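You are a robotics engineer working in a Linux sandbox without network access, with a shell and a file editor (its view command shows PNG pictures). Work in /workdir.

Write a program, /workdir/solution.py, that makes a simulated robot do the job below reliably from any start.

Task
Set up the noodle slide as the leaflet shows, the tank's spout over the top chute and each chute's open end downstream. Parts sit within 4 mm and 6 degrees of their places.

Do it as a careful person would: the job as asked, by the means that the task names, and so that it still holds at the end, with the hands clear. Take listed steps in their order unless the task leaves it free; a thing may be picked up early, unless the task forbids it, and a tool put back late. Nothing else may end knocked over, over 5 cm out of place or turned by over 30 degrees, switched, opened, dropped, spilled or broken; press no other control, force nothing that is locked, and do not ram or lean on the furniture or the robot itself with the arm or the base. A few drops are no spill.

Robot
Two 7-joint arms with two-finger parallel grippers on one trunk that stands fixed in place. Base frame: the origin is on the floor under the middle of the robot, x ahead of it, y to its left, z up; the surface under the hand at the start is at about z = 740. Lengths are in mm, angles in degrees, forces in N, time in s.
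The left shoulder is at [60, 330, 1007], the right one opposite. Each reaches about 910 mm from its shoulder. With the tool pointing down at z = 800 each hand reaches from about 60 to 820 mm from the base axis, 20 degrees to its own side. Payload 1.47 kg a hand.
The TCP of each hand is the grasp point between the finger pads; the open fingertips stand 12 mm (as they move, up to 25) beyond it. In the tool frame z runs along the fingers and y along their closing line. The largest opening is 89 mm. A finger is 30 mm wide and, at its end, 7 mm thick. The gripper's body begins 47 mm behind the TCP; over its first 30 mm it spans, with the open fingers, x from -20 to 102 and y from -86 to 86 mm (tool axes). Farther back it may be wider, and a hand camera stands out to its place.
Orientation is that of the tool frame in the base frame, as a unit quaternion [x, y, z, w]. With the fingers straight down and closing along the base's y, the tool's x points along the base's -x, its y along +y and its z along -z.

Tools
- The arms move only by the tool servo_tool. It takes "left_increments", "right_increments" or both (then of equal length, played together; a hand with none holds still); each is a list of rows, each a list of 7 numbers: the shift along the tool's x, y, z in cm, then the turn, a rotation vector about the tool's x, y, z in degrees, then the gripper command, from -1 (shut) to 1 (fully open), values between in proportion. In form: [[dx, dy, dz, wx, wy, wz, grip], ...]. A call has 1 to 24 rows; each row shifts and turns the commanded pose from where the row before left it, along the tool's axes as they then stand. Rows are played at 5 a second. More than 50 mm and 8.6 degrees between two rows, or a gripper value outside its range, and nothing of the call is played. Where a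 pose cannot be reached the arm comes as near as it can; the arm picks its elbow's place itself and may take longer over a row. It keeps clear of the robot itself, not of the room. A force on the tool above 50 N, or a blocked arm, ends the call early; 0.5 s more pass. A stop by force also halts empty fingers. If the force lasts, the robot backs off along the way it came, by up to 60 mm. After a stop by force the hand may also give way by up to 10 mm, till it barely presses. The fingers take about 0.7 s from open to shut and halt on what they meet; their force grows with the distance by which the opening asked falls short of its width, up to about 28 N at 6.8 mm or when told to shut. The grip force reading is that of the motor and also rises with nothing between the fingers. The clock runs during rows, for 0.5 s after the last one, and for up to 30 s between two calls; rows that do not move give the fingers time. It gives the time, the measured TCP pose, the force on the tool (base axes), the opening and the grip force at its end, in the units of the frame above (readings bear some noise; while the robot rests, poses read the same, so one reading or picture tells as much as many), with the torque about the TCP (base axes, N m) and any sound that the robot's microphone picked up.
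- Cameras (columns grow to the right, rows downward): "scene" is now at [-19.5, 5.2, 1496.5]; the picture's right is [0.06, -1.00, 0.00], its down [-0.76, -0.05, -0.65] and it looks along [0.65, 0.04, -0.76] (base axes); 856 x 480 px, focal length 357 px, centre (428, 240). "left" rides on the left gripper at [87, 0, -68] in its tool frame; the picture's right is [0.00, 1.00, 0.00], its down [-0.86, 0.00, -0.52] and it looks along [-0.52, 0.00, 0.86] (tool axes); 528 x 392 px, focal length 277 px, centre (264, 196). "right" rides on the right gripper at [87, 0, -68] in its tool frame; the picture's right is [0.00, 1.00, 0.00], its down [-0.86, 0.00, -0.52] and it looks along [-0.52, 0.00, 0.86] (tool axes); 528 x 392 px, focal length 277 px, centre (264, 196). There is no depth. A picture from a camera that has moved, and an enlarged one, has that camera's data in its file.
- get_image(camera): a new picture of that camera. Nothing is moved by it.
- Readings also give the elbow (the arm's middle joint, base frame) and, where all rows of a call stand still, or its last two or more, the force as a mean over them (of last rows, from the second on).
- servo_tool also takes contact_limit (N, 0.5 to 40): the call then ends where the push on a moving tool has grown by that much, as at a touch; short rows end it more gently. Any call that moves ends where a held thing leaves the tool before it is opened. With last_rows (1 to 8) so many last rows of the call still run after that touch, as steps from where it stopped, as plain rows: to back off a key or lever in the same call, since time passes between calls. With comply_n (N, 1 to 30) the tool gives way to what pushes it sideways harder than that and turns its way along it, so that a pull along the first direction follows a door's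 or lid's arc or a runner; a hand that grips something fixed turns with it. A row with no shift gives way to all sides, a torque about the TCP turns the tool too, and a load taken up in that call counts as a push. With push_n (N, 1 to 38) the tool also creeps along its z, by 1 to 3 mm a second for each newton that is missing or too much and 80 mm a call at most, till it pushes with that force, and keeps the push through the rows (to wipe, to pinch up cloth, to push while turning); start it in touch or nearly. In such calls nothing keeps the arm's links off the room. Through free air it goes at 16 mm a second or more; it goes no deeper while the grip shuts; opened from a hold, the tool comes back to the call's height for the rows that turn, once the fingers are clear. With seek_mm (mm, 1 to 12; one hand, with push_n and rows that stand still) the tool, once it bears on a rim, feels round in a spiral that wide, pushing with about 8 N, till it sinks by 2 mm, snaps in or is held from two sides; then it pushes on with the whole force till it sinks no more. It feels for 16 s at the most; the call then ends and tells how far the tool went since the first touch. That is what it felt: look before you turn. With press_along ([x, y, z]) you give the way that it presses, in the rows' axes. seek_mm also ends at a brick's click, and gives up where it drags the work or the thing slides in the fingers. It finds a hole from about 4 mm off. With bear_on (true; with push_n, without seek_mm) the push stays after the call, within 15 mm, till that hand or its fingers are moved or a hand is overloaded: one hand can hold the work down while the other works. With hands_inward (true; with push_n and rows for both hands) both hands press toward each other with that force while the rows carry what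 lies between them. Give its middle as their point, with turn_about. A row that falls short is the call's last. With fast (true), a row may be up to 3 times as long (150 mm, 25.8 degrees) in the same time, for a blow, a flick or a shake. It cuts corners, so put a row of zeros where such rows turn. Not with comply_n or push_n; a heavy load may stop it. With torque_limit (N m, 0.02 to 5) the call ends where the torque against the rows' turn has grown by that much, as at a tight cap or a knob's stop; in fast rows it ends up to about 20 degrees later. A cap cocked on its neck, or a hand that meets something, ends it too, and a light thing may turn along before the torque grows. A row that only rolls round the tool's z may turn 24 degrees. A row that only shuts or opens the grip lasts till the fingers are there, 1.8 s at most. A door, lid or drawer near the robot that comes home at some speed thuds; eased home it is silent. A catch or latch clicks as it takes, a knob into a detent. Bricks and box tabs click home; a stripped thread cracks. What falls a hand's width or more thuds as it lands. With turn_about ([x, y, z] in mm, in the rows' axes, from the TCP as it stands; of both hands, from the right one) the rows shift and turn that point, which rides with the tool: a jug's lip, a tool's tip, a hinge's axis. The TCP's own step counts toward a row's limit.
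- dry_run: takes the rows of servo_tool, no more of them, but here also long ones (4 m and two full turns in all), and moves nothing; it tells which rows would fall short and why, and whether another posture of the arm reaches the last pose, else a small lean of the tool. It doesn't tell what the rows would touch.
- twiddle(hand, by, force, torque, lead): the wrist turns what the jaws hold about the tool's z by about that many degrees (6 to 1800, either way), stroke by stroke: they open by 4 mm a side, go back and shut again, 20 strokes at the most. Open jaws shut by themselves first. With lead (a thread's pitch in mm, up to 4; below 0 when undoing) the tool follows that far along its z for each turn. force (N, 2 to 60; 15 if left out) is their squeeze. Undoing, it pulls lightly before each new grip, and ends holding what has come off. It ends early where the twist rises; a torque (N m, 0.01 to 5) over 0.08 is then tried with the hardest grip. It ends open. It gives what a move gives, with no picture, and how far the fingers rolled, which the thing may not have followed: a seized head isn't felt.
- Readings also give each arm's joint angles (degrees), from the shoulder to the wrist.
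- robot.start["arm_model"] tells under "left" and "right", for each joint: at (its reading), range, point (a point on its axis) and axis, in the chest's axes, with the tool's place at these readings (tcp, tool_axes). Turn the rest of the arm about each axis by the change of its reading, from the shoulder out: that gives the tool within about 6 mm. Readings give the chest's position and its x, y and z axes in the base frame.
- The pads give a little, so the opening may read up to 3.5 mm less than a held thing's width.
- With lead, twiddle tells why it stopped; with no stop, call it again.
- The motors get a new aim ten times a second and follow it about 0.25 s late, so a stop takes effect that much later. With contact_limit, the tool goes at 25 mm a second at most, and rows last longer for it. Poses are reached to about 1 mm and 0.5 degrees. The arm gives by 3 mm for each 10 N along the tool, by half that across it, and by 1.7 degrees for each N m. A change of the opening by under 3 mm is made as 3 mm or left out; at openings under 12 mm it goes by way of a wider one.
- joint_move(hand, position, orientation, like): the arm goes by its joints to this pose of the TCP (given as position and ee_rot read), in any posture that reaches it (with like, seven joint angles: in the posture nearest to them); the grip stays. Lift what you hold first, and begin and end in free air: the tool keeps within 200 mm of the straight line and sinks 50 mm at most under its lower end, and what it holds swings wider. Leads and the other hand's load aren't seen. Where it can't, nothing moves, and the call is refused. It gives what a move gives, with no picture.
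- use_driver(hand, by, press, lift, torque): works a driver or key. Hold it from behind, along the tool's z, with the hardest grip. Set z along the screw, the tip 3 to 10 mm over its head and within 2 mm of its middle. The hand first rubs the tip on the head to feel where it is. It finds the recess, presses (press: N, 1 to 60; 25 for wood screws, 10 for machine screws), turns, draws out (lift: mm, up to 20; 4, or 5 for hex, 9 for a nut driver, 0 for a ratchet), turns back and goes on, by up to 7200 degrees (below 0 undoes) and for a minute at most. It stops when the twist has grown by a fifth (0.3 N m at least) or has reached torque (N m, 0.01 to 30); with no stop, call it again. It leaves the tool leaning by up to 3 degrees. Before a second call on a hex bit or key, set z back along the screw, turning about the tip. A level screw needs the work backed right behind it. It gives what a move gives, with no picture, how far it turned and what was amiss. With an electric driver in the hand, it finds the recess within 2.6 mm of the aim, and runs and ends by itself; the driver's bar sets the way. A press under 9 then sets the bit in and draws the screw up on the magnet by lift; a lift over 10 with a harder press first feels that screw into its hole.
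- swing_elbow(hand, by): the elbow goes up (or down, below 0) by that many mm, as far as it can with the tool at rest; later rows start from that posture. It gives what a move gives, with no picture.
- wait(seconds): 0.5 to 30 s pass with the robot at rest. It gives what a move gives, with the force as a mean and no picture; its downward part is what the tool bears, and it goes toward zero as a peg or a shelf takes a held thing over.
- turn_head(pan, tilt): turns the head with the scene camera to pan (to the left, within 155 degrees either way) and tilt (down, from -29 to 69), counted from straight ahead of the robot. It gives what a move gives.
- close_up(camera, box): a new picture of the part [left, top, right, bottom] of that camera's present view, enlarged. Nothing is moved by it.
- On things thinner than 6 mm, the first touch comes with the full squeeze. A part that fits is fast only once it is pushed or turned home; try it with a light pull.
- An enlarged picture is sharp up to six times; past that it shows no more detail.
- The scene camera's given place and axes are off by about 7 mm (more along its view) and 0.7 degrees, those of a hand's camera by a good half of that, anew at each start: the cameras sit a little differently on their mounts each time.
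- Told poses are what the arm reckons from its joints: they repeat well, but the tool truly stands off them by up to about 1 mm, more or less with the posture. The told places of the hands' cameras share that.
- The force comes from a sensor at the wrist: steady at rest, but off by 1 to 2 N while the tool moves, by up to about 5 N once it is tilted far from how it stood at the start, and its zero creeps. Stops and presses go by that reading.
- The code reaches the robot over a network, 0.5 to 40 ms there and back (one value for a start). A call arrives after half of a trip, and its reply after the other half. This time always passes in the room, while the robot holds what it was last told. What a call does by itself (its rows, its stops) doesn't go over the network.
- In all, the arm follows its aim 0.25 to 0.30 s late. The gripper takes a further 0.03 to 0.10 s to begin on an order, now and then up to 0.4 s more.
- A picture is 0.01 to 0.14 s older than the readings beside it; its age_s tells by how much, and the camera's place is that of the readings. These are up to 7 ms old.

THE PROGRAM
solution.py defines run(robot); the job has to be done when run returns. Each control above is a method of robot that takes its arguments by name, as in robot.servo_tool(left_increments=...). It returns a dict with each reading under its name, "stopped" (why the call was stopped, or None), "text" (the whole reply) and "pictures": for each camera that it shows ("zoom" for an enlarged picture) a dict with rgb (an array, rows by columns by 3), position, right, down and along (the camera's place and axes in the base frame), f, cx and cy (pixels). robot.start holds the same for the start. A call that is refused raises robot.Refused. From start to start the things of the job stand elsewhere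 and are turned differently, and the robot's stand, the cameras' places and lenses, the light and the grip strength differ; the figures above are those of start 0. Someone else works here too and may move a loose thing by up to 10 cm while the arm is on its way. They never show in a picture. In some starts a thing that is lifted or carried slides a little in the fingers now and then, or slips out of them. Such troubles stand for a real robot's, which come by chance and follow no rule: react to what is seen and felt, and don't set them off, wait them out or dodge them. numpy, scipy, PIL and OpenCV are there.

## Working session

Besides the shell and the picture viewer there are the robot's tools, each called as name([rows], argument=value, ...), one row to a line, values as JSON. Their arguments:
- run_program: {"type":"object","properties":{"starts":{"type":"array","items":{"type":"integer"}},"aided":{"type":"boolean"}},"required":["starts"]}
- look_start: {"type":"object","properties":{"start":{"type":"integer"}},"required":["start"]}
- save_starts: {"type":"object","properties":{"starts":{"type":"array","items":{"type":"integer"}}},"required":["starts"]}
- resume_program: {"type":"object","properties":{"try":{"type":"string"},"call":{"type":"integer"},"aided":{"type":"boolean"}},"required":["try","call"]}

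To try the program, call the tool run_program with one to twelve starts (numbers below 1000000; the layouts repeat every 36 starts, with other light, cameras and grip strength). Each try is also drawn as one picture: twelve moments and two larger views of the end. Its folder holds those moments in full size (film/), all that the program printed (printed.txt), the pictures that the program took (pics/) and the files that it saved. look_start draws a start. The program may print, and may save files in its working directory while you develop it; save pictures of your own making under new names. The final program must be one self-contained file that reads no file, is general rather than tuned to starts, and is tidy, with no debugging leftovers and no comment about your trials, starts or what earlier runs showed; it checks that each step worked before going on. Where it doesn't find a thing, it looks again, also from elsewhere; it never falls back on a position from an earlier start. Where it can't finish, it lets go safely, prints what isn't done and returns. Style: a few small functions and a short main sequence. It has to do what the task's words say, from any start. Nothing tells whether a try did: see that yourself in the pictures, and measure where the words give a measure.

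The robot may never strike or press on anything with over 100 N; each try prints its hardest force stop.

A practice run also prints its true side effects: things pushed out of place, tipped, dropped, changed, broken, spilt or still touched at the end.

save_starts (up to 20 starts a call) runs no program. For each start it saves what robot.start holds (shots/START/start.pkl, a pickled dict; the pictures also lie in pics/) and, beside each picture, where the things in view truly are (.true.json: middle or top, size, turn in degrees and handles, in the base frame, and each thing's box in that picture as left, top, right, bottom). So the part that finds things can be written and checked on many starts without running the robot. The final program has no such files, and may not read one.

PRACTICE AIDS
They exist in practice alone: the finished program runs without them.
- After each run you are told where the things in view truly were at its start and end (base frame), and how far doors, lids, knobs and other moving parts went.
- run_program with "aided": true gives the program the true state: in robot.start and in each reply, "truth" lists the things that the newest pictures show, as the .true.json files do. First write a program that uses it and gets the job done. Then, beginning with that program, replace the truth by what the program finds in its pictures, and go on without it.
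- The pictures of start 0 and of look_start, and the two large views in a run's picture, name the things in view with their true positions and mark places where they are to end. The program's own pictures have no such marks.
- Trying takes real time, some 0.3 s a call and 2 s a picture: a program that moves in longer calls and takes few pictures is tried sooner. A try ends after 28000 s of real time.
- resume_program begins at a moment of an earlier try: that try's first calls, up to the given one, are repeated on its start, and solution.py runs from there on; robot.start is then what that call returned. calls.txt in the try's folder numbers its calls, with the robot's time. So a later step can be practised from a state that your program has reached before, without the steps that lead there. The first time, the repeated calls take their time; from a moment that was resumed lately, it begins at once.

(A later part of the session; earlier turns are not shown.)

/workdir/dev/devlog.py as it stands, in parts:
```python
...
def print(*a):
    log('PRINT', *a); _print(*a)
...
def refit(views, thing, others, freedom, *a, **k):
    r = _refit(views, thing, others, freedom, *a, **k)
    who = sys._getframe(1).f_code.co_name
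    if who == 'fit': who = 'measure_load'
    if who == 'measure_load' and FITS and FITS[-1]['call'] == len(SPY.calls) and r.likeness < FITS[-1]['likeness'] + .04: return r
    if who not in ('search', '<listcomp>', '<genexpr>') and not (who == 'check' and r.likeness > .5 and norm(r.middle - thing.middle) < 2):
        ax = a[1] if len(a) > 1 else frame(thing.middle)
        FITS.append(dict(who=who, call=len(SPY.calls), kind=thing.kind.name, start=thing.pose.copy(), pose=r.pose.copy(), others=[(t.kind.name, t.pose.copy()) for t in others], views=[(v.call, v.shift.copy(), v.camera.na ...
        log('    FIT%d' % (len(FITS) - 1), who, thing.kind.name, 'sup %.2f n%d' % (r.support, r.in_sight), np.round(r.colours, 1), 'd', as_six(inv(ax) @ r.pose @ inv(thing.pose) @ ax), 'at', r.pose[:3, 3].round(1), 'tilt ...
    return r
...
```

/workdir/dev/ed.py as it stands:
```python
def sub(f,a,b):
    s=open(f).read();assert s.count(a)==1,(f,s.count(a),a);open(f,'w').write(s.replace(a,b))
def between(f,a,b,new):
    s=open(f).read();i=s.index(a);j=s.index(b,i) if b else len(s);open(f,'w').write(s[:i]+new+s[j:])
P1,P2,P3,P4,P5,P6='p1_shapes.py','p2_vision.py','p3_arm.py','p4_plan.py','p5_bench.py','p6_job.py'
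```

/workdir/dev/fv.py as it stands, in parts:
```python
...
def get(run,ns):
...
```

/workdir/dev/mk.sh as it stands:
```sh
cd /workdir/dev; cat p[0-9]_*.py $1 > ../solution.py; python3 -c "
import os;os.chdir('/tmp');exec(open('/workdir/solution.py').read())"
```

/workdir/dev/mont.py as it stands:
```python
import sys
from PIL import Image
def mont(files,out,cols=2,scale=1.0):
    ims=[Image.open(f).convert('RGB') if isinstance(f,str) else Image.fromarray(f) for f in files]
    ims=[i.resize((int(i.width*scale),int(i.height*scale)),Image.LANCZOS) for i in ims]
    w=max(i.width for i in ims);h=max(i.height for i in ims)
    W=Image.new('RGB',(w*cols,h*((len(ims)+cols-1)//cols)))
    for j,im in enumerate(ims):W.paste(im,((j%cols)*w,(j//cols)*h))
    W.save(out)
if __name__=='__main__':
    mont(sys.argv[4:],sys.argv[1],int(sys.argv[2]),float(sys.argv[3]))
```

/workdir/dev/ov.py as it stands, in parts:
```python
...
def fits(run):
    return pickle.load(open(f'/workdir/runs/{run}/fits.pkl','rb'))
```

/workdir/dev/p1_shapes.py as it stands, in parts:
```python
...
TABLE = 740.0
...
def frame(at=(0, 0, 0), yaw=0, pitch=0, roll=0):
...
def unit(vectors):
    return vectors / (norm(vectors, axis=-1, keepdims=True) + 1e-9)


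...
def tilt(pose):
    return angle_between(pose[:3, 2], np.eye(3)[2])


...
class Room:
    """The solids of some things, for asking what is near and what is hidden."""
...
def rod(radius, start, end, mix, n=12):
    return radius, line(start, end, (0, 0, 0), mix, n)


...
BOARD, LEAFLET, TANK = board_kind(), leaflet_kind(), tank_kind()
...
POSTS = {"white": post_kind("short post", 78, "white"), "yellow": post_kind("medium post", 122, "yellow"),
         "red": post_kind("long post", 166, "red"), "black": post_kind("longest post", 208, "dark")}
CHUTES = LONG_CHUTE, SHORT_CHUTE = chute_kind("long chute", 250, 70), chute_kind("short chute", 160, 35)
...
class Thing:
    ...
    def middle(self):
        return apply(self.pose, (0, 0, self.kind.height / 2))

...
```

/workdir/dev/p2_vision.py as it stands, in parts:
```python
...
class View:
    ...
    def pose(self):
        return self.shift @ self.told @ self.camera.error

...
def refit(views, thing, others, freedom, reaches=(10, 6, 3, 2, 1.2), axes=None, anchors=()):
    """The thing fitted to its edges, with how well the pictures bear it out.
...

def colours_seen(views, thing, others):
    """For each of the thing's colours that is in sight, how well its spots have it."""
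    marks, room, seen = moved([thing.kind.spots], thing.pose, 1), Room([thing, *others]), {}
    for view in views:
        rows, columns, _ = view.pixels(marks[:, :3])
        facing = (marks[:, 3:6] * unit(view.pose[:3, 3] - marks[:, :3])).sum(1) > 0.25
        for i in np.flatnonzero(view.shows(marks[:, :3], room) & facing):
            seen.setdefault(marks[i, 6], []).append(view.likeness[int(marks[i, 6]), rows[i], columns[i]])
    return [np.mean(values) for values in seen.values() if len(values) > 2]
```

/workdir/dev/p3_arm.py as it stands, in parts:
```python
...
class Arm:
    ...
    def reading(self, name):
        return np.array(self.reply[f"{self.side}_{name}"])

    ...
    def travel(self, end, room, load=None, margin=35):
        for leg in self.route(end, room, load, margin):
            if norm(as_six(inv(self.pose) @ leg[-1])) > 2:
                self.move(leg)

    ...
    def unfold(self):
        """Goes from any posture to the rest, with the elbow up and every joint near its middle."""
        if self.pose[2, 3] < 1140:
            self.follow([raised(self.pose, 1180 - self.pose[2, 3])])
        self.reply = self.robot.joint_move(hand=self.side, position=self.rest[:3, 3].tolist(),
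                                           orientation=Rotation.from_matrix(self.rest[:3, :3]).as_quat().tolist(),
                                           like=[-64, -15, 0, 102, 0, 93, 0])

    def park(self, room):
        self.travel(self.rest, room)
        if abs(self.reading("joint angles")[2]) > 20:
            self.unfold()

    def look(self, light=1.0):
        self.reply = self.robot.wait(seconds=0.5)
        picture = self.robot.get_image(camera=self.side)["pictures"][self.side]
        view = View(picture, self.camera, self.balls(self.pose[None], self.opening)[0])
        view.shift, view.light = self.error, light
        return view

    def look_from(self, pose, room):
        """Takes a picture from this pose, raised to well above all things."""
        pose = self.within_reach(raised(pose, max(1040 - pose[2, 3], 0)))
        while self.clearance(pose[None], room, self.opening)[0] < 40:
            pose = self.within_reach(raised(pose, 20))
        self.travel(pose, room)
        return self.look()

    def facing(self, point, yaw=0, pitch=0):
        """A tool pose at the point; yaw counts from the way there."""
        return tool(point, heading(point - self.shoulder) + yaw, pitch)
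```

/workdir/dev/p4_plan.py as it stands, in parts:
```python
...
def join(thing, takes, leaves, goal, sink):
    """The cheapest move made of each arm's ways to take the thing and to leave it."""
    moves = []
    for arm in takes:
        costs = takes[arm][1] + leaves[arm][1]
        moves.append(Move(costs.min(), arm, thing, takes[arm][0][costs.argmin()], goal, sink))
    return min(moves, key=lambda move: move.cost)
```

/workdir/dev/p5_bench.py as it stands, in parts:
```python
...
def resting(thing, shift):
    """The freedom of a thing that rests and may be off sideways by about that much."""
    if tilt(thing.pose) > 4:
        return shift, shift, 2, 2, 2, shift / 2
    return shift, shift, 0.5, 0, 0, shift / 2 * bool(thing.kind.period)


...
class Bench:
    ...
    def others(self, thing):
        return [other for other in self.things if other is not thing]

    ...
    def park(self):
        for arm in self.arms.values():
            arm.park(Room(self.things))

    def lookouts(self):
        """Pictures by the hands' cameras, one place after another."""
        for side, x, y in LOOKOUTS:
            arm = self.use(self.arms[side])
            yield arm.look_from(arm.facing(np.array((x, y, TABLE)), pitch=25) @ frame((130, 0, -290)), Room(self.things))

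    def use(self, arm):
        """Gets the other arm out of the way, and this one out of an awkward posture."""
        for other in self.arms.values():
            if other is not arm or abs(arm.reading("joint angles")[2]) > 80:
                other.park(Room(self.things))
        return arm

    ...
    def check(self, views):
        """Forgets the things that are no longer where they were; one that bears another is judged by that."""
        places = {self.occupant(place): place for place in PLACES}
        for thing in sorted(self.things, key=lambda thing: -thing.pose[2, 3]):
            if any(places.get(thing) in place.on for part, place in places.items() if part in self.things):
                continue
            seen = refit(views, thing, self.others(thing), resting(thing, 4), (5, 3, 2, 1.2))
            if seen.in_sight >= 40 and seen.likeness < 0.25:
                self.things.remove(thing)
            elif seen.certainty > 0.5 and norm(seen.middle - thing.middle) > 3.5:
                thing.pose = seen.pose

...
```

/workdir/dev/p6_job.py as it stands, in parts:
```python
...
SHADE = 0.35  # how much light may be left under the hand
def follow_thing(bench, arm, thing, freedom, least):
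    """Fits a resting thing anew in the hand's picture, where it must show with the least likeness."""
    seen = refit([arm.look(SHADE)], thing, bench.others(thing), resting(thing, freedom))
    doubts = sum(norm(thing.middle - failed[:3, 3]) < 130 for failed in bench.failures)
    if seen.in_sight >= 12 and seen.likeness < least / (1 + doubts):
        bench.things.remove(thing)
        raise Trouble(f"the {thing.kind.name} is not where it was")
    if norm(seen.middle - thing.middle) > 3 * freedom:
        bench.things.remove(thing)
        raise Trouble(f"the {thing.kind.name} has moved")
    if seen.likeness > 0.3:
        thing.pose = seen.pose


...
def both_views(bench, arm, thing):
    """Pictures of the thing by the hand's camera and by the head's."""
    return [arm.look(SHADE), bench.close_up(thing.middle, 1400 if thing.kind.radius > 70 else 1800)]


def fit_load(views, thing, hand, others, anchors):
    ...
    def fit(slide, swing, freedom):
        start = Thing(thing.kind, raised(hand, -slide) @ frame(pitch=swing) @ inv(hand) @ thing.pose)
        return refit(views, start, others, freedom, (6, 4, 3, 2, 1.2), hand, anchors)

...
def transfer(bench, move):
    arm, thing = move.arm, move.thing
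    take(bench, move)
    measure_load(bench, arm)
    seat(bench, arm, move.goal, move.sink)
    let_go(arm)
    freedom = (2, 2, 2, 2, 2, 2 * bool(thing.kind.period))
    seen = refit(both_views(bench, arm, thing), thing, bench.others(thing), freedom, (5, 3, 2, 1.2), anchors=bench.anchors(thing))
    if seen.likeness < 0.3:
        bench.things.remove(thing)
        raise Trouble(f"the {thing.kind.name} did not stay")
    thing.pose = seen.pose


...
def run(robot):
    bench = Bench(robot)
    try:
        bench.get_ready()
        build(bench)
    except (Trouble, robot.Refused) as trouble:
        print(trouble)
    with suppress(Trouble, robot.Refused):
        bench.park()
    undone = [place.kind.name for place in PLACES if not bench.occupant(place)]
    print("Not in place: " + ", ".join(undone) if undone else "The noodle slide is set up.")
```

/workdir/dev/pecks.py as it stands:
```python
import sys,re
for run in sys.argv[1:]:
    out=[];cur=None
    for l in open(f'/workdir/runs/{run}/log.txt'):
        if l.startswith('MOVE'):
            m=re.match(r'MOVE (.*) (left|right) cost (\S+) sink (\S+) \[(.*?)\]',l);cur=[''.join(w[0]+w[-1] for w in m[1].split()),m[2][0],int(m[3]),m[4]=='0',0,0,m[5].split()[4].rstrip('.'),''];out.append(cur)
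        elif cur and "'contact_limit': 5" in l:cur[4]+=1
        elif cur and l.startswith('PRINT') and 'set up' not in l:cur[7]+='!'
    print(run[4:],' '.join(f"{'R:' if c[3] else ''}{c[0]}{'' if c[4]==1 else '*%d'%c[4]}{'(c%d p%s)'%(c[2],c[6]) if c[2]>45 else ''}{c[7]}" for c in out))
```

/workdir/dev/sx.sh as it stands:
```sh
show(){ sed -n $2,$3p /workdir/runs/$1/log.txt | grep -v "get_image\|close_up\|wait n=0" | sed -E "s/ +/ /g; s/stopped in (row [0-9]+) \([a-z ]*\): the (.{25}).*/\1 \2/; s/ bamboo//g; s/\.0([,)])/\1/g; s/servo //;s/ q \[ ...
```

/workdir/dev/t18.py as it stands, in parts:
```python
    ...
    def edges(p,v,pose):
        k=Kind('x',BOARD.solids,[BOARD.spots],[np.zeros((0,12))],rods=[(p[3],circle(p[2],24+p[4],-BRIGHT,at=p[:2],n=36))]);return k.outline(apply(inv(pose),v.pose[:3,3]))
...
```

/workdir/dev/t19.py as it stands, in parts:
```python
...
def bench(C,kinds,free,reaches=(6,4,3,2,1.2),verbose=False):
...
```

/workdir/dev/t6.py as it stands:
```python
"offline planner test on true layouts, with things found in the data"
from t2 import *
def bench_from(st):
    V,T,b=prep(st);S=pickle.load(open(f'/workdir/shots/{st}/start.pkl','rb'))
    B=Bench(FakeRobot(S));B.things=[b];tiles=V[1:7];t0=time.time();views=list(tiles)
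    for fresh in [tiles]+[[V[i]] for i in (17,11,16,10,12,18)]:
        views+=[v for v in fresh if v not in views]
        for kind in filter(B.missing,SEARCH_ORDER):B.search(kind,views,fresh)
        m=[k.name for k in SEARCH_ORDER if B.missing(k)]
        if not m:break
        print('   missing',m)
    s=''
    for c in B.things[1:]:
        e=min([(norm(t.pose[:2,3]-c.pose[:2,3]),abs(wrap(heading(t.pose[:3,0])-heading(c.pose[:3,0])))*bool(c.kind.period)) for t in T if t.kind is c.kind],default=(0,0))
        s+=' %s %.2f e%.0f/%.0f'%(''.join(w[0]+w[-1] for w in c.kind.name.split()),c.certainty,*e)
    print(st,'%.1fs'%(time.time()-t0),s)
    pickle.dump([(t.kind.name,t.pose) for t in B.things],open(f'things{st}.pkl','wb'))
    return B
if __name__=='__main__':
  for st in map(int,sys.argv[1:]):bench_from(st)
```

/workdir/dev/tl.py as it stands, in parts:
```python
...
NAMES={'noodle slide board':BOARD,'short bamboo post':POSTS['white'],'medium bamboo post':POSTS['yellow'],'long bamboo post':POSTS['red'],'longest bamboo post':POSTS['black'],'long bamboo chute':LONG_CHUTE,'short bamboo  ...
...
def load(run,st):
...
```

```bash
cd /workdir/dev; sh sx.sh 014_start17 700 822 | grep "FIT\|PRINT\|row" | cut -c1-170; python3 fv.py 014_start17:64,67,68,71
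```

```text
 FIT69 measure_load long post sup 0.66 n199 [0.2 0.8] d [-1.65 -0.66 0.35 0.08 -0.27 0.09] at [678.5 219.1 769.3] tilt 0.1 sh [-1.4 1.1 -0.6]
 c469 t=608.8 n=14 l [669.9, 218.4, 919.7] F [0.4, 0.2, 1.4] w 24.1 {'contact_limit': 5} row 9 force on the tool changed
 FIT70 measure_load long post sup 0.55 n199 [0.2 0.8] d [-1.72 -1.05 0.75 0.24 -0.34 0.27] at [676.5 220.5 769.2] tilt 0.9 sh [-1.4 1.2 -0.7]
 c478 t=617.2 n=14 l [672.9, 217.7, 919.6] F [0.6, -0.2, 1.1] w 24.1 {'contact_limit': 5} row 10 force on the tool changed
 FIT71 measure_load long post sup 0.65 n202 [0.2 0.8] d [-1.38 -0.86 0.2 0.1 -0.65 0.09] at [678.9 217.7 770. ] tilt 0.2 sh [-1.5 1.1 -0.7]
 FIT72 measure_load long post sup 0.67 n198 [0.1 0.8] d [-1.62 -0.94 -0.18 0.21 0.41 0.17] at [678.7 218.6 768.9] tilt 0.7 sh [-1.4 1. -0.8]
 c491 t=627.8 n=14 l [669.7, 220.7, 920.1] F [0.5, -0.1, 0.7] w 24.1 {'contact_limit': 5} row 10 force on the tool changed
 FIT73 measure_load long post sup 0.56 n203 [0.2 0. 0.8] d [-1.46 -0.73 0.5 0.05 -0.76 0. ] at [675. 221.4 769.3] tilt 0.5 sh [-1.3 1.3 -0.6]
 FIT74 measure_load long post sup 0.72 n128 [0.2 0.8] d [ 2.57 -0.27 -5.02 -0.46 3.24 -2.38] at [665.4 218.2 773. ] tilt 4.0 sh [-1.3 1.2 -0.5]
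 FIT75 measure_load long post sup 0.79 n187 [0.2 0.9] d [-1.58 -0.92 -0.19 0.09 0.22 0.08] at [678.6 218.9 769.3] tilt 0.5 sh [-1.5 1.4 -0.5]
 c503 t=637.5 n=14 l [669.5, 216.6, 919.6] F [0.6, 0, 0.9] w 24.1 {'contact_limit': 5} row 9 force on the tool changed
PRINT the long post does not go into its seat
 FIT76 measure_load long post sup 0.63 n194 [0.1 0.8] d [-0.75 -1.21 -1.51 -0.18 -0.82 -0.39] at [788.3 199.5 753.8] tilt 0.7 sh [-1.7 1.1 -1.5]
 FIT77 measure_load long post sup 0.68 n189 [0.1 0.8] d [-2.52 -0.64 0.37 0.01 -0.06 0.13] at [790.1 200.6 745.4] tilt 0.1 sh [-1.7 1.2 -1.5]
 FIT78 check strainer sup 0.45 n248 [1.] d [-1.27 -0.27 0.13 0. 0. 0. ] at [568.6 277.3 781.6] tilt 1.3 sh [0. 0. 0.]
 FIT79 check long post sup 0.80 n280 [1. 1. 0.9] d [-3.79 -1.07 -0.32 -0. 0. 0. ] at [786.9 199.7 737.6] tilt 0.1 sh [0. 0. 0.]
```

View /workdir/pics/m.png

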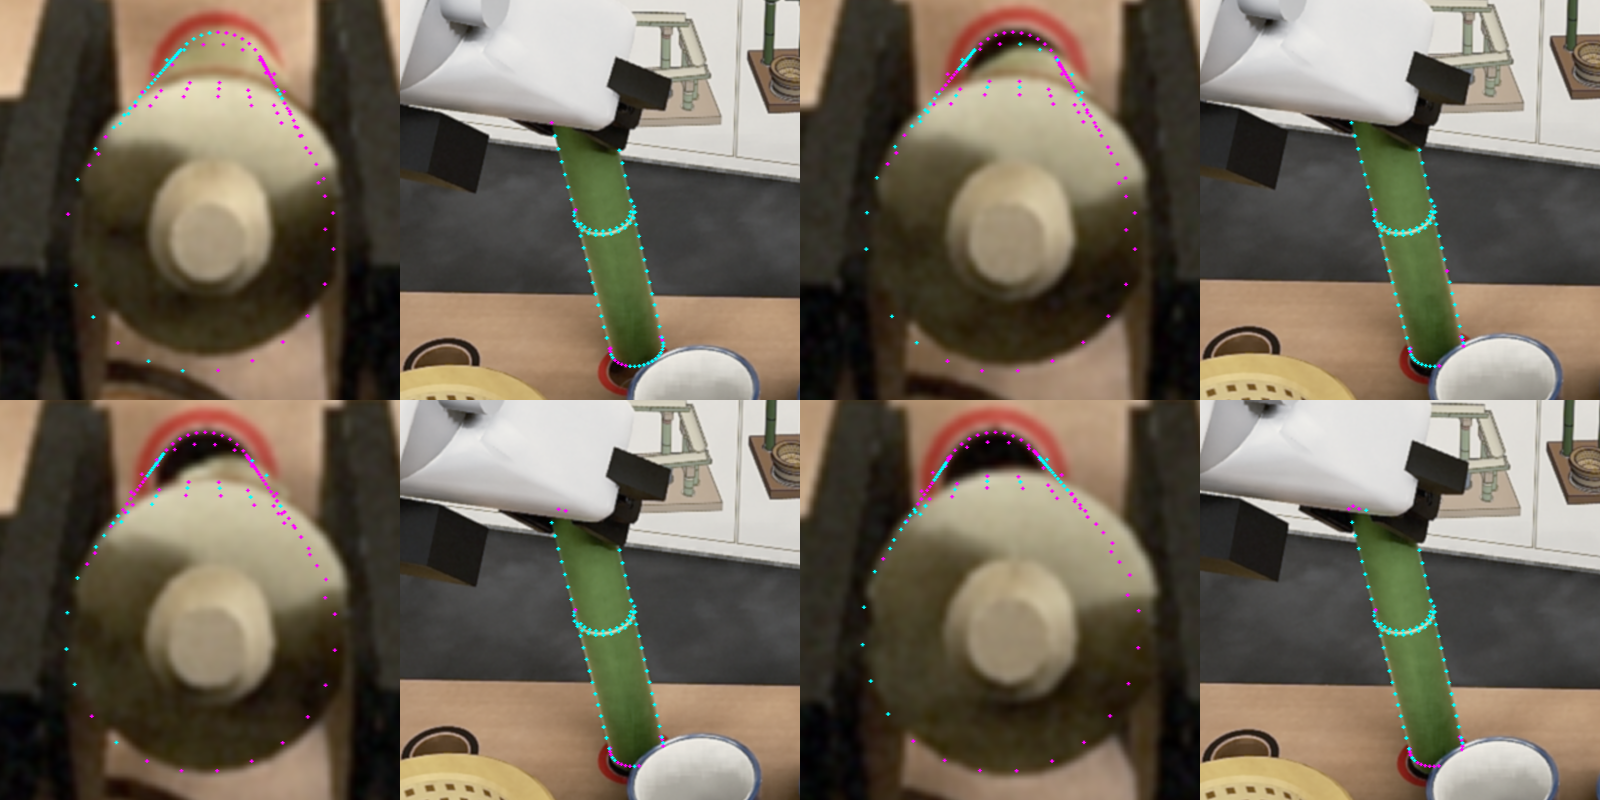

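```bash
cd /workdir/dev; python3 pecks.py $(ls ../runs | grep "^01[234]") | cut -c1-260; grep -n "def post_kind" -A22 p1_shapes.py; cat > t30.py <<'E'
from fv import *
run=sys.argv[1]
for f,vs,t0,t1,oth in get(run,map(int,sys.argv[2].split(','))):
    fr,(re,hand)=f['args'];row=[]
    anchors=[t for t in oth if t.kind is BOARD]+[t for t in oth if t.kind in POSTS.values() and norm(t.middle-t0.middle)<160]
    T=[t for v in vs for t in v.truth if NAMES.get(t['name']) is t0.kind and norm(t['centre']-t0.middle)<25][0]
    for sw in (0,-2,2,-4,4,-7,7):
        st=Thing(t0.kind,hand@frame(pitch=sw)@inv(hand)@t0.pose)
        r=refit(vs,st,oth,(2,.7,2,.4,1.5,.6),re,hand,anchors)
        row.append('%d: %.2f n%d x%.1f t%.1f|'%(sw,r.likeness,r.in_sight,r.middle[0],tilt(r.pose)))
    print(T['centre'][0],T['tilt'],' '.join(row))
E
python3 t30.py 014_start17 63,64,65,66,67,68,69,70,71,72,73,75
```

```text
start0 pl sr cp cp stpt mmpt mmpt lgpt stpt lgpt ltpt*0! ltpt*0! ltpt*0! ltpt*0! ltpt*0!!
start10 pl*0! pl sr cp cp stpt ltpt mmpt mmpt lgpt lgpt stpt lgce stce lgce tk ld*3 ld
start11 pl sr*0! sr cp cp stpt stpt ltpt mmpt mmpt lgpt lgpt lgce stce lgce tk ld(c74 p38)!!
start12 pl sr cp cp stpt ltpt stpt mmpt mmpt lgpt lgpt lgce*0! lgce stce R:lgce(c60 p-0) lgce tk ld ld
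start13 pl sr cp cp*0! cp stpt ltpt mmpt mmpt lgpt lgpt stpt lgce stce*8! stce lgce tk ld(c74 p38)
start2 pl sr cp cp stpt stpt mmpt mmpt ltpt lgpt lgpt lgce stce lgce tk ld(c90 p38)
start3 pl sr cp cp stpt stpt mmpt mmpt lgpt lgpt ltpt*0! ltpt lgce stce*8! stce lgce tk ld(c98 p38)
start4 pl sr cp cp stpt ltpt mmpt mmpt lgpt lgpt stpt lgce stce lgce tk ld(c65 p25)
start6 pl sr cp cp stpt ltpt mmpt mmpt lgpt lgpt!!
start7 pl sr*0! sr cp cp stpt ltpt lgpt mmpt lgpt mmpt stpt lgce stce lgce tk ld*2
start8 pl sr cp cp stpt ltpt mmpt mmpt lgpt lgpt stpt lgce stce*8! stce*0! stce lgce tk ld ld
start9 pl sr cp cp mmpt mmpt lgpt(c46 p25) stpt! stpt ltpt(c74 p55) lgpt*0(c64 p55)! lgpt*0(c64 p55)! lgpt*0(c64 p55)! lgpt*0(c64 p55)!!
start0 pl sr cp cp stpt mmpt*0! mmpt*0! stpt ltpt mmpt*0! mmpt lgpt lgpt*0! lgpt! mmpt*0! mmpt*0! mmpt(c52 p25)! mmpt! mmpt(c59 p-30) lgce*0! mmpt lgce stce stce(c49 p-24) stce(c49 p-24) stce(c49 p-24)!!!
start1 pl sr*0! sr cp cp*0! cp stpt*0! stpt ltpt mmpt mmpt*0! mmpt lgpt lgpt*0! lgpt stpt lgce*0! lgce stce lgce*0! lgce(c52 p-15) R:tk(c56 p25) tk ld*0(c63 p12)! ld(c67 p12)
start14 pl sr cp cp*0! cp stpt*0! stpt ltpt mmpt mmpt lgpt lgpt stpt lgce stce lgce*0!! ltpt R:lgce*0(c117 p-15)!!!!
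start5 pl sr cp cp stpt mmpt mmpt*0! mmpt*0! mmpt*0! mmpt lgpt stpt lgpt ltpt lgce*0! mmpt lgce stce!!!!
start6 pl*0! pl sr cp cp stpt ltpt mmpt*0! mmpt lgpt lgpt stpt*0! mmpt*0! stpt*0! mmpt*0(c47 p38)! mmpt(c57 p-30)! mmpt! mmpt(c57 p-30)! mmpt! mmpt*0(c57 p-30)! mmpt(c67 p-0)! mmpt*0! mmpt! mmpt(c66 p-0)! mmpt! mmpt(c66 p-0)! mmpt! mmpt(c66 p-0)! mmpt! mmpt(c6
start9 pl sr cp*0! cp*0! cp*0! cp*0! cp!!!
start15 pl*0! pl sr cp*0! cp cp stpt mmpt mmpt lgpt*0! lgpt lgpt ltpt*0! ltpt stpt lgce lgce lgce! lgce*3!!!
start16 pl sr*0! sr cp*0! cp(c88 p62)!!!
start17 pl sr cp cp stpt mmpt mmpt lgpt*0! lgpt stpt(c49 p25) lgpt*9(c51 p38)! lgpt ltpt*0(c57 p55)! ltpt(c70 p55) lgce*0! lgce stce lgce tk ld*0(c92 p38)! R:ld(c87 p-0) ld(c56 p12)
start18 pl sr cp cp ltpt lgpt mmpt*0! mmpt mmpt lgpt stpt(c55 p25) R:stpt stpt lgce stce lgce tk ld
start19 pl sr cp cp stpt*0! mmpt*0! mmpt ltpt(c47 p38) stpt lgpt lgpt stpt(c160 p-19) mmpt(c159 p-39) lgce stce lgce tk*0! tk ld*0(c66 p12)! ld(c70 p25)
start45 pl*0! pl sr*0! sr cp cp mmpt*2 mmpt*2 lgpt*0(c48 p25)! lgpt*0(c61 p25)! stpt*0! lgpt(c174 p-40) lgpt(c78 p25) stpt*2 ltpt*0(c100 p70)! R:ltpt ltpt!!!
253:def post_kind(name, length, band):
254-    marks = [ring("white", 8, length), belt("white", 5, [length + 3], 6), belt(band, 12, [length - 12], 24),
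255-             belt("green", 12, np.r_[length - 4.5, length - 20, np.linspace(30, length - 32, 4)])]
256-    fine = [circle(12, z, GREEN, (0, way), n=n) for z, way, n in ((0.5, 1, 36), (length - 15.4, -1, 24), (length - 8, 1, 24))]
257-    rods = [rod(12, (0, 0, 0), (0, 0, length - 18), GREEN, 8 + length // 12), (0.9, circle(12, length / 2 + 0.4, CREAM))]
258-    return Kind(name, [tube(12, 0, length), tube(5, length, length + PEG)], marks, [circle(12, length, CREAM)], fine, rods)
259-
260-
261-def chute_kind(name, length, foot):
262-    """The open end is toward +x; the trough's rim falls by four degrees that way."""
263-    rim, end = frame((0, 0, 44.6), pitch=4), length / 2
264-    arc = moved([circle(22, 0, CREAM, n=24)], frame((end, 0, 0), pitch=90), 2)
265-    edges = [line((-end + 2, -16, 0), (-end + 2, 16, 0), (1, 0, 0), BRIGHT, 8),
266-             line((-end + 6.2, -15, 0), (-end + 6.2, 15, 0), (-1, 0, 0), BRIGHT, 8)]
267-    for s in (-1, 1):
268-        edges += [line((-end, s * 22, 0), (end, s * 22, 0), (0, -s, 0), CREAM, 24),
269-                  line((end, s * 19, 0), (end, s * 21, 0), (-1, 0, 0), CREAM, 2),
270-                  line((-end, s * 19, 0), (-end, s * 21, 0), (1, 0, 0), CREAM, 2)]
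271-    inner = [line((-end + 10, s * 18, 0), (end, s * 18, 0), (0, s, 0), BRIGHT, 12) for s in (-1, 1)]
272-    marks = [spots("white", list(product(np.linspace(-end + 4, end - 22, 7), (-19.5, 19.5), [0])))]
273-    solids = [box(length, 44, -12, 0, base=rim), box(length, 30, -21, -12, base=rim)]
274-    return Kind(name, solids + [box(24, 36, 0, 25, x) for x in (-foot, foot)], [moved(marks, rim, 1)],
275-                [moved(edges, rim, 2)], [moved([*inner, arc[arc[:, 2] < -6]], rim, 2)], period=360)
703.0 0 0: 0.57 n208 x702.4 t0.2| -2: 0.59 n204 x702.6 t0.1| 2: 0.54 n211 x704.3 t1.4| -4: 0.60 n197 x704.0 t1.1| 4: 0.55 n214 x704.3 t1.4| -7: 0.78 n132 x704.2 t1.3| 7: 0.55 n215 x704.4 t1.4|
678.0 0 0: 0.71 n202 x678.5 t0.5| -2: 0.67 n192 x679.4 t1.1| 2: 0.68 n202 x678.6 t0.6| -4: 0.60 n180 x671.3 t5.3| 4: 0.66 n204 x678.7 t0.7| -7: 0.63 n117 x675.5 t2.0| 7: 0.65 n206 x678.8 t0.8|
677.0 0 0: 0.66 n194 x677.8 t0.5| -2: 0.71 n190 x677.9 t0.5| 2: 0.62 n202 x677.8 t0.4| -4: 0.58 n179 x670.8 t5.3| 4: 0.62 n203 x677.7 t0.5| -7: 0.66 n115 x672.2 t4.0| 7: 0.65 n205 x677.9 t0.5|
675.0 2 0: 0.61 n196 x677.0 t0.4| -2: 0.65 n191 x677.4 t0.4| 2: 0.60 n201 x677.0 t0.4| -4: 0.66 n182 x671.2 t4.9| 4: 0.60 n204 x677.0 t0.4| -7: 0.73 n120 x672.8 t3.6| 7: 0.57 n204 x677.6 t0.4|
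675.0 2 0: 0.68 n195 x678.0 t0.4| -2: 0.71 n189 x677.7 t0.2| 2: 0.66 n199 x678.0 t0.4| -4: 0.62 n180 x671.8 t4.4| 4: 0.64 n203 x678.0 t0.4| -7: 0.69 n117 x672.6 t3.9| 7: 0.62 n204 x678.1 t0.5|
674.0 3 0: 0.66 n191 x678.1 t0.5| -2: 0.69 n187 x678.1 t0.5| 2: 0.62 n198 x678.0 t0.5| -4: 0.67 n176 x670.5 t5.5| 4: 0.59 n202 x678.1 t0.4| -7: 0.64 n115 x672.2 t4.1| 7: 0.59 n204 x678.2 t0.4|
673.0 4 0: 0.62 n199 x678.3 t0.1| -2: 0.57 n193 x675.5 t2.1| 2: 0.60 n205 x678.3 t0.1| -4: 0.49 n186 x672.3 t4.7| 4: 0.58 n203 x678.3 t0.1| -7: 0.61 n122 x672.6 t4.5| 7: 0.54 n206 x678.5 t0.1|
670.0 4 0: 0.51 n199 x676.1 t0.9| -2: 0.56 n194 x672.8 t2.4| 2: 0.48 n206 x675.9 t0.8| -4: 0.56 n184 x670.0 t4.5| 4: 0.43 n208 x676.7 t1.1| -7: 0.68 n122 x672.4 t2.6| 7: 0.42 n207 x677.0 t1.3|
673.0 5 0: 0.60 n202 x679.0 t0.2| -2: 0.66 n194 x679.1 t0.3| 2: 0.58 n208 x679.1 t0.1| -4: 0.55 n185 x673.8 t4.2| 4: 0.54 n208 x679.3 t0.1| -7: 0.66 n121 x675.9 t2.5| 7: 0.52 n207 x679.4 t0.1|
671.0 5 0: 0.62 n198 x677.8 t0.7| -2: 0.68 n190 x677.9 t0.7| 2: 0.60 n201 x677.7 t0.6| -4: 0.70 n177 x670.9 t5.1| 4: 0.59 n207 x677.7 t0.6| -7: 0.66 n120 x675.2 t1.6| 7: 0.53 n206 x677.9 t0.6|
669.0 6 0: 0.46 n203 x675.7 t0.5| -2: 0.56 n195 x672.8 t2.8| 2: 0.46 n206 x676.2 t0.3| -4: 0.58 n189 x671.2 t4.1| 4: 0.47 n206 x677.0 t0.7| -7: 0.68 n128 x671.8 t3.6| 7: 0.43 n202 x678.0 t1.2|
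674.0 2 0: 0.77 n187 x677.8 t0.5| -2: 0.67 n133 x676.9 t0.3| 2: 0.73 n196 x677.8 t0.4| -4: 0.64 n114 x672.8 t3.5| 4: 0.70 n198 x678.0 t0.6| -7: 0.60 n124 x672.2 t3.9| 7: 0.59 n202 x680.1 t2.3|
```

```bash
cd /workdir/dev; grep -n "def outline" -B22 -A26 p1_shapes.py; grep -n "^def circle" -A14 p1_shapes.py; grep -n "^def rod" -A8 p1_shapes.py; cat t9.py | head -30
```

```text
210-@dataclass(eq=False)
211-class Kind:
212-    """A thing's model; its origin is the middle of its foot."""
213-    name: str
214-    solids: list
215-    spots: list
216-    edges: list  # the plain ones, by which it is looked for
217-    fine_edges: list = field(default_factory=list)
218-    rods: list = field(default_factory=list)  # round rods: the radius, and edge rows along the middle
219-    period: float = 0  # the turn after which it looks the same; 0 if round
220-    rounded: bool = False  # its edges show only against what lies behind them
221-
222-    def __post_init__(self):
223-        self.spots, self.edges = np.vstack(self.spots), np.vstack(self.edges)
224-        self.skin = np.vstack([solid.skin() for solid in self.solids])
225-        self.height = self.skin[:, 2].max()
226-        self.radius = norm(self.skin[:, :2], axis=1).max()
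227-
228-    @cached_property
229-    def room(self):
230-        return Room([Thing(self, np.eye(4))])
231-
232:    def outline(self, eye, fine=True):
233-        """The edges, with both sides of each rod as this eye sees them."""
234-        edges = [self.edges, *self.fine_edges * fine]
235-        for (radius, rows), side in product(self.rods, (-1, 1)):
236-            if fine or radius > 4:
237-                middle, along = rows[:, :3], rows[:, 3:6]
238-                across = np.cross(along, eye - middle)
239-                near = np.minimum(radius / (norm(across, axis=1, keepdims=True) + 1e-9), 1)
240-                out = np.cross(unit(across), along) * near + side * unit(across) * np.sqrt(1 - near ** 2)
241-                edges.append(np.c_[middle + radius * out, along, -out, rows[:, 9:]])
242-        edges = np.vstack(edges)
243-        return edges[((edges[:, :3] - eye) * edges[:, 6:9]).sum(1) < 0] if self.rounded else edges
244-
245-
246-def rod(radius, start, end, mix, n=12):
247-    return radius, line(start, end, (0, 0, 0), mix, n)
248-
249-
250-PEG = 10.0
251-
252-
253-def post_kind(name, length, band):
254-    marks = [ring("white", 8, length), belt("white", 5, [length + 3], 6), belt(band, 12, [length - 12], 24),
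255-             belt("green", 12, np.r_[length - 4.5, length - 20, np.linspace(30, length - 32, 4)])]
256-    fine = [circle(12, z, GREEN, (0, way), n=n) for z, way, n in ((0.5, 1, 36), (length - 15.4, -1, 24), (length - 8, 1, 24))]
257-    rods = [rod(12, (0, 0, 0), (0, 0, length - 18), GREEN, 8 + length // 12), (0.9, circle(12, length / 2 + 0.4, CREAM))]
258-    return Kind(name, [tube(12, 0, length), tube(5, length, length + PEG)], marks, [circle(12, length, CREAM)], fine, rods)
167:def circle(radius, z, mix, inward=(-1, 0), at=(0, 0), n=24):
168-    """Edge rows (point, tangent, way to the inner side, mix); inward is (radial, axial)."""
169-    angle = (np.arange(n) + 0.5) * 2 * np.pi / n
170-    out, up = np.c_[np.cos(angle), np.sin(angle), np.zeros(n)], np.eye(3)[2]
171-    return np.c_[(*at, z) + radius * out, np.cross(up, out), inward[0] * out + inward[1] * up, np.tile(mix, (n, 1))]
172-
173-
174-def line(start, end, inward, mix, n=12):
175-    along = np.subtract(end, start, dtype=float)
176-    points = start + along * (np.arange(n)[:, None] + 0.5) / n
177-    return np.c_[points, np.tile([*along / norm(along), *inward, *mix], (n, 1))]
178-
179-
180-def rectangle(length, width, z, mix, n=12):
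181-    a, b = length / 2, width / 2
246:def rod(radius, start, end, mix, n=12):
247-    return radius, line(start, end, (0, 0, 0), mix, n)
248-
249-
250-PEG = 10.0
251-
252-
253-def post_kind(name, length, band):
254-    marks = [ring("white", 8, length), belt("white", 5, [length + 3], 6), belt(band, 12, [length - 12], 24),
from tl import *
KINDS={k.name:k for k in SEARCH_ORDER}
def load3(run,lo=0,hi=99999):
    V,arms,sc=load2(run,lo,hi);S=pickle.load(open(f'/workdir/runs/{run}/states.pkl','rb'))
    for c in [sc]+[a.camera for a in arms.values()]:c.error=S[0][2][c.name][1]
    return V,arms,sc,S
def things_at(S,call):
    s=[s for s in S if s[0]<=call][-1];return [Thing(KINDS[n],p) for n,p in s[1]]
def crop(v,t,oth,half=75,draw_=True,size=300):
    c=v.project(t.middle);k=v.focal/norm(t.middle-v.pose[:3,3]);h=half*k;K=size/2/h
    M=np.array([[K,0,size/2-K*c[0]],[0,K,size/2-K*c[1]]]);im=cv2.warpAffine(v.rgb.clip(0,255).astype(np.uint8),M,(size,size),flags=cv2.INTER_CUBIC)
    if draw_:
      for m in matches_for([v],t,oth):
        for p in v.project(apply(t.pose,m.edges[:,:3])):cv2.circle(im,tuple(((M@np.r_[p,1])*16).astype(int).tolist()),16,(255,0,255),-1,cv2.LINE_AA,4)
    return im
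if __name__=="__main__":
    V,arms,sc,S=load3('009_start0')
    out=[]
    for v in V:
        if S[1][0]<v.call<S[3][0] and v.truth:
            t=[t for t in v.truth if t['name']=='woven strainer']
            if not t:continue
            t=t[0];th=Thing(STRAINER,frame(np.array(t['centre'])-(0,0,20)))
            print(v.call,v.camera.name,t['centre'],t['tilt'])
            out.append(crop(v,th,[],80,size=400))
    mont(out[:16],'/workdir/pics/m.png',4)
```

```bash
cd /workdir/dev; cat > t31.py <<'E'
from fv import *
import tl
G=refit.__globals__
K=G['Kind'];_o=K.outline
TH=[0]
def outline(self,eye,fine=True):
    e=_o(self,eye,fine)
    return e[abs((np.cross(e[:,3:6],e[:,6:9])*unit(e[:,:3]-eye)).sum(1))>=TH[0]]
K.outline=outline
for a in sys.argv[1:]:
  run,ns=a.split(':')
  F=pickle.load(open(f'/workdir/runs/{run}/fits.pkl','rb'))
  ns=list(map(int,ns.split(','))) if ns else [n for n,f in enumerate(F) if f['who']=='measure_load' and 'post' in f['kind']]
  res={}
  for n,(f,vs,t0,t1,oth) in zip(ns,get(run,ns)):
    fr,(re,hand)=f['args'];row=[]
    anchors=[t for t in oth if t.kind is BOARD]+[t for t in oth if t.kind in POSTS.values() and norm(t.middle-t0.middle)<160]
    T=[t for v in vs for t in v.truth if NAMES.get(t['name']) is t0.kind and norm(t['centre']-t0.middle)<25]
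    if not T: continue
    T=T[0]
    for th in (0,.1,.17,.25):
        TH[0]=th
        r=refit(vs,t0,oth,(2,.7,2,.4,1.5,.6),re,hand,anchors)
        row.append('%.2f n%d %s t%.1f|'%(r.likeness,r.in_sight,(r.middle-T['centre'])[:2].round(1),tilt(r.pose)))
        res.setdefault(th,[]).append([*(r.middle-T['centre']),tilt(r.pose)-T['tilt'],r.likeness])
    if len(ns)<15: print(n,'p%.0f'%tilt(hand@frame(roll=180)),T['tilt'],' '.join(row))
  print(run,' | '.join('%s sd %s lk %.2f'%(th,np.std(v,axis=0)[:4].round(2),np.mean(v,axis=0)[4]) for th,v in res.items()))
E
python3 t31.py 014_start17:63,64,65,66,67,68,69,70,71,72,73,75 014_start18: 014_start19: 014_start15: 012_start10: 012_start12:
```

```text
63 p38 0 0.57 n208 [-0.6 -0. ] t0.2| 0.73 n137 [ 1.3 -0.4] t1.3| 0.82 n120 [ 1.3 -0.4] t1.3| 0.83 n118 [ 1.4 -0.4] t1.3|
64 p38 0 0.71 n202 [ 0.5 -0.3] t0.5| 0.72 n129 [ 1.6 -0.1] t1.3| 0.77 n116 [ 1.6 -0.2] t1.2| 0.78 n113 [ 1.6 -0.1] t1.3|
65 p38 0 0.66 n194 [0.8 0.5] t0.5| 0.66 n123 [0.4 0.5] t1.1| 0.70 n110 [1.1 0.8] t0.7| 0.71 n107 [1.  0.7] t0.6|
66 p37 2 0.61 n196 [2.  0.1] t0.4| 0.72 n128 [ 0.3 -0.3] t1.7| 0.71 n110 [ 0.4 -0.3] t1.6| 0.73 n107 [ 0.4 -0.4] t1.6|
67 p38 2 0.68 n195 [3.  0.5] t0.4| 0.72 n126 [ 0.7 -0.1] t1.5| 0.71 n110 [ 0.8 -0.1] t1.4| 0.73 n107 [ 0.8 -0.1] t1.4|
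68 p38 3 0.66 n191 [4.1 0.9] t0.5| 0.72 n119 [1.8 0. ] t1.3| 0.70 n108 [ 0.2 -0.3] t2.5| 0.72 n105 [ 0.2 -0.4] t2.5|
69 p37 4 0.62 n199 [5.3 1.2] t0.1| 0.70 n131 [2.9 0.4] t1.8| 0.69 n116 [6.8 1.6] t1.3| 0.70 n113 [6.9 1.6] t1.3|
70 p37 4 0.51 n199 [6.1 2.2] t0.9| 0.69 n127 [3.3 1.3] t2.0| 0.71 n113 [3.  1.2] t2.2| 0.72 n110 [2.8 1.1] t2.3|
71 p37 5 0.60 n202 [6.  1.4] t0.2| 0.68 n131 [4.  0.7] t1.6| 0.71 n116 [7.  1.6] t0.7| 0.73 n113 [7.1 1.6] t0.8|
72 p37 5 0.62 n198 [6.8 2. ] t0.7| 0.68 n121 [5.5 1.6] t0.6| 0.70 n112 [6.  1.7] t0.4| 0.71 n109 [6.  1.7] t0.4|
73 p37 6 0.46 n203 [6.7 2.1] t0.5| 0.67 n134 [5.1 1.6] t1.8| 0.60 n118 [7.4 2.3] t0.3| 0.62 n114 [7.5 2.4] t0.3|
75 p40 2 0.77 n187 [3.8 0.9] t0.5| 0.78 n109 [2.8 0.6] t0.4| 0.81 n107 [2.8 0.6] t0.4| 0.82 n104 [2.7 0.6] t0.4|
014_start17 0 sd [2.45 0.81 2.15 1.99] lk 0.62 | 0.1 sd [1.7  0.67 1.55 1.93] lk 0.71 | 0.17 sd [2.69 0.93 2.28 2.24] lk 0.72 | 0.25 sd [2.71 0.93 2.3  2.22] lk 0.73
014_start18 0 sd [0.48 0.33 0.43 0.47] lk 0.60 | 0.1 sd [0.5  0.34 0.45 0.48] lk 0.63 | 0.17 sd [0.5  0.34 0.48 0.48] lk 0.65 | 0.25 sd [0.58 0.33 0.54 0.59] lk 0.67
014_start19 0 sd [0.98 0.45 4.45 5.04] lk 0.58 | 0.1 sd [1.46 0.45 4.61 4.59] lk 0.61 | 0.17 sd [1.57 0.5  4.6  4.65] lk 0.64 | 0.25 sd [1.56 0.73 4.59 4.67] lk 0.65
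014_start15 0 sd [0.43 0.34 0.44 0.27] lk 0.61 | 0.1 sd [0.44 0.34 0.44 0.27] lk 0.65 | 0.17 sd [0.46 0.35 0.4  0.26] lk 0.67 | 0.25 sd [0.59 0.37 0.44 0.4 ] lk 0.69
012_start10 0 sd [0.48 0.35 0.42 0.49] lk 0.64 | 0.1 sd [0.48 0.35 0.41 0.48] lk 0.67 | 0.17 sd [0.47 0.33 0.41 0.44] lk 0.69 | 0.25 sd [0.44 0.33 0.42 0.41] lk 0.72
012_start12 0 sd [0.84 0.51 0.42 0.33] lk 0.57 | 0.1 sd [0.87 0.5  0.41 0.34] lk 0.61 | 0.17 sd [0.85 0.5  0.36 0.37] lk 0.63 | 0.25 sd [0.85 0.49 0.33 0.45] lk 0.63
```

```bash
cd /workdir/dev; cat > e.py <<'E'
from ed import *
sub(P1,'''        """The edges, with both sides of each rod as this eye sees them."""''','''        """The edges that this eye sees at a fair angle, with both sides of each rod."""''')
sub(P1,'''        edges = np.vstack(edges)
        return edges[((edges[:, :3] - eye) * edges[:, 6:9]).sum(1) < 0] if self.rounded else edges
''','''        edges = np.vstack(edges)
        sight = unit(edges[:, :3] - eye)
        fair = abs((np.cross(edges[:, 3:6], edges[:, 6:9]) * sight).sum(1)) > 0.12
        return edges[fair & ((sight * edges[:, 6:9]).sum(1) < 0) if self.rounded else fair]
''')
sub(P2,'''def colours_seen(views, thing, others):''','''def track(views, thing, *terms, **options):
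    """As refit; but a chute looks much the same when shifted lengthwise, so one that fits poorly is tried all along."""
    seen = refit(views, thing, *terms, **options)
    if thing.kind not in CHUTES or seen.likeness > 0.8:
        return seen
    starts = (Thing(thing.kind, thing.pose @ frame((shift, 0, 0))) for shift in range(-104, 105, 8))
    best = max((refit(views, start, *terms, **options) for start in starts), key=lambda fit: fit.likeness)
    return best if best.likeness > max(seen.likeness + 0.15, 0.75) else seen


def colours_seen(views, thing, others):''')
sub(P6,"seen = refit([arm.look(SHADE)], thing,","seen = track([arm.look(SHADE)], thing,")
sub(P6,"return refit(views, start, others, freedom, (6, 4, 3, 2, 1.2), hand, anchors)","return (refit if slide else track)(views, start, others, freedom, (6, 4, 3, 2, 1.2), hand, anchors)")
sub(P6,"seen = refit(both_views(bench, arm, thing), thing,","seen = track(both_views(bench, arm, thing), thing,")
sub(P5,"seen = refit(views, thing, self.others(thing), resting(thing, 4)","seen = track(views, thing, self.others(thing), resting(thing, 4)")
sub(P3,'''        self.travel(self.rest, room)
        if abs(self.reading("joint angles")[2]) > 20:
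            self.unfold()
''','''        with suppress(Trouble):
            self.travel(self.rest, room)
        if abs(self.reading("joint angles")[2]) > 20 or norm(self.pose[:3, 3] - self.rest[:3, 3]) > 8:
            with suppress(self.robot.Refused):
                self.unfold()
''')
sub(P5,'''            arm = self.use(self.arms[side])
            yield arm.look_from(arm.facing(np.array((x, y, TABLE)), pitch=25) @ frame((130, 0, -290)), Room(self.things))
''','''            arm = self.use(self.arms[side])
            with suppress(Trouble):
                yield arm.look_from(arm.facing(np.array((x, y, TABLE)), pitch=25) @ frame((130, 0, -290)), Room(self.things))
''')
sub(P6,'''    with suppress(Trouble, robot.Refused):
        bench.park()
''','''    bench.park()
''')
E
python3 e.py; python3 - <<'E'
import re
s=open('/workdir/dev/devlog.py').read()
s=s.replace("""    if who == 'fit': who = 'measure_load'
""","""    if who == 'track': who = sys._getframe(2).f_code.co_name
    if who == 'fit': who = 'measure_load'
""")
open('/workdir/dev/devlog.py','w').write(s)
E
sh mk.sh devlog.py; sed -n 1,60p p1_shapes.py; (python3 t6.py 0 1 2 3 4 > o1.txt 2>&1 &  python3 t6.py 5 6 7 8 9 > o2.txt 2>&1; wait); cat o1.txt o2.txt | cut -c1-200 | tail -40
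```

```text
"""Sets up the bamboo noodle slide as its leaflet shows.

Every thing has a small model: solids, sharp edges and coloured spots. The models are found in
the pictures, kept clear of while moving, and measured in the fingers before they are set down.
Lengths are in mm and angles in degrees; a pose is a 4 x 4 matrix in the base frame.
"""
from contextlib import suppress
from copy import copy
from dataclasses import dataclass, field
from functools import cached_property
from itertools import chain, islice, pairwise, product

import cv2
import numpy as np
from numpy.linalg import inv, norm
from scipy.spatial.transform import Rotation

TABLE = 740.0


# ---------------------------------------------------------------- poses

def frame(at=(0, 0, 0), yaw=0, pitch=0, roll=0):
    pose = np.eye(4)
    for axis, angle in ((2, yaw), (1, pitch), (0, roll)):
        if angle:
            pose[:3, :3] = pose[:3, :3] @ cv2.Rodrigues(np.eye(3)[axis] * np.radians(angle))[0]
    pose[:3, 3] = at
    return pose


def nudge(six):
    """The pose made of a shift and a rotation vector."""
    pose = frame(six[:3])
    pose[:3, :3] = cv2.Rodrigues(np.radians(np.asarray(six[3:], float)))[0]
    return pose


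def as_six(pose):
    return np.r_[pose[:3, 3], Rotation.from_matrix(pose[:3, :3]).as_rotvec(degrees=True)]


def apply(pose, points):
    return np.asarray(points, float) @ pose[:3, :3].T + pose[:3, 3]


def apply_all(poses, points):
    return np.asarray(points) @ poses[:, :3, :3].transpose(0, 2, 1) + poses[:, None, :3, 3]


def unit(vectors):
    return vectors / (norm(vectors, axis=-1, keepdims=True) + 1e-9)


def raised(pose, by):
    return frame((0, 0, by)) @ pose


def heading(vector):
    return np.degrees(np.arctan2(vector[1], vector[0]))
   missing ['tank']
   missing ['tank']
0 28.4s  lt 1.00 e0/0 rk 0.86 e0/0 tn 0.88 e0/0 lgce 0.99 e1/0 lgce 0.97 e2/0 stce 0.98 e1/0 pl 0.99 e2/0 sr 0.82 e2/0 cp 0.93 e2/0 cp 0.92 e2/0 ltpt 0.83 e1/0 lgpt 0.96 e1/0 lgpt 0.95 e1/0 mmpt 0.87 
   missing ['short post']
1 30.4s  lt 0.96 e0/0 rk 0.88 e0/0 tn 0.89 e0/0 lgce 0.96 e2/0 lgce 0.94 e3/0 stce 0.97 e4/0 pl 1.00 e2/0 sr 0.80 e4/0 cp 0.94 e4/0 cp 0.92 e2/0 ltpt 0.91 e3/0 lgpt 0.95 e2/0 lgpt 0.94 e2/0 mmpt 0.90 
2 26.1s  lt 0.99 e0/0 rk 0.75 e0/0 tn 0.97 e0/0 lgce 0.96 e0/0 lgce 0.95 e1/0 stce 0.96 e2/1 pl 1.00 e0/0 sr 0.82 e0/0 cp 0.92 e1/0 cp 0.92 e1/0 ltpt 0.91 e1/0 lgpt 0.95 e0/0 lgpt 0.94 e1/0 mmpt 0.90 
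3 30.4s  lt 0.94 e0/0 rk 0.82 e0/0 tn 0.78 e0/0 lgce 0.95 e2/0 lgce 0.93 e2/1 stce 0.95 e2/0 pl 1.00 e2/0 sr 0.87 e3/0 cp 0.94 e3/0 cp 0.93 e3/0 ltpt 0.88 e3/0 lgpt 0.96 e2/0 lgpt 0.95 e2/0 mmpt 0.89 
4 25.9s  lt 0.95 e0/0 rk 0.75 e0/0 tn 0.86 e0/0 lgce 1.00 e3/0 lgce 0.96 e4/1 stce 0.92 e4/1 pl 1.00 e3/0 sr 0.79 e4/0 cp 0.97 e2/0 cp 0.96 e3/0 ltpt 0.88 e4/0 lgpt 0.93 e2/0 lgpt 0.91 e3/0 mmpt 0.88 
5 31.6s  lt 0.98 e0/0 rk 0.87 e0/0 tn 0.92 e0/0 lgce 0.98 e1/0 lgce 0.91 e1/0 stce 0.93 e0/0 pl 0.99 e1/0 sr 0.84 e2/0 cp 0.97 e1/0 cp 0.94 e1/0 ltpt 0.85 e2/0 lgpt 0.97 e1/0 lgpt 0.95 e1/0 mmpt 0.86 
   missing ['short post']
6 30.6s  lt 0.99 e0/0 rk 0.89 e0/0 tn 0.81 e0/0 lgce 0.94 e1/0 lgce 0.94 e1/0 stce 0.95 e2/0 pl 1.00 e1/0 sr 0.82 e1/0 cp 0.89 e1/0 cp 0.89 e1/0 ltpt 0.89 e1/0 lgpt 0.95 e1/0 lgpt 0.87 e1/0 mmpt 0.87 
7 29.2s  lt 0.99 e0/0 rk 0.84 e0/0 tn 0.83 e0/0 lgce 0.96 e0/0 lgce 0.84 e1/0 stce 0.97 e2/0 pl 1.00 e2/0 sr 0.87 e2/0 cp 1.00 e1/0 cp 0.97 e1/0 ltpt 0.88 e2/0 lgpt 0.99 e2/0 lgpt 0.95 e1/0 mmpt 0.90 
8 30.0s  lt 0.95 e0/0 rk 0.63 e0/0 tn 0.94 e0/0 lgce 0.94 e3/0 lgce 0.93 e2/1 stce 0.89 e2/1 pl 0.92 e1/0 sr 0.80 e1/0 cp 0.94 e1/0 cp 0.93 e1/0 ltpt 0.89 e0/0 lgpt 0.93 e1/0 lgpt 0.91 e1/0 mmpt 0.86 
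9 24.1s  lt 0.98 e0/0 rk 0.73 e0/0 tn 0.89 e0/0 lgce 0.97 e0/0 lgce 0.96 e1/1 stce 0.93 e2/0 pl 1.00 e2/0 sr 0.82 e2/0 cp 0.92 e2/0 cp 0.83 e2/0 ltpt 0.88 e1/0 lgpt 0.96 e2/0 lgpt 0.90 e1/0 mmpt 0.90 
```

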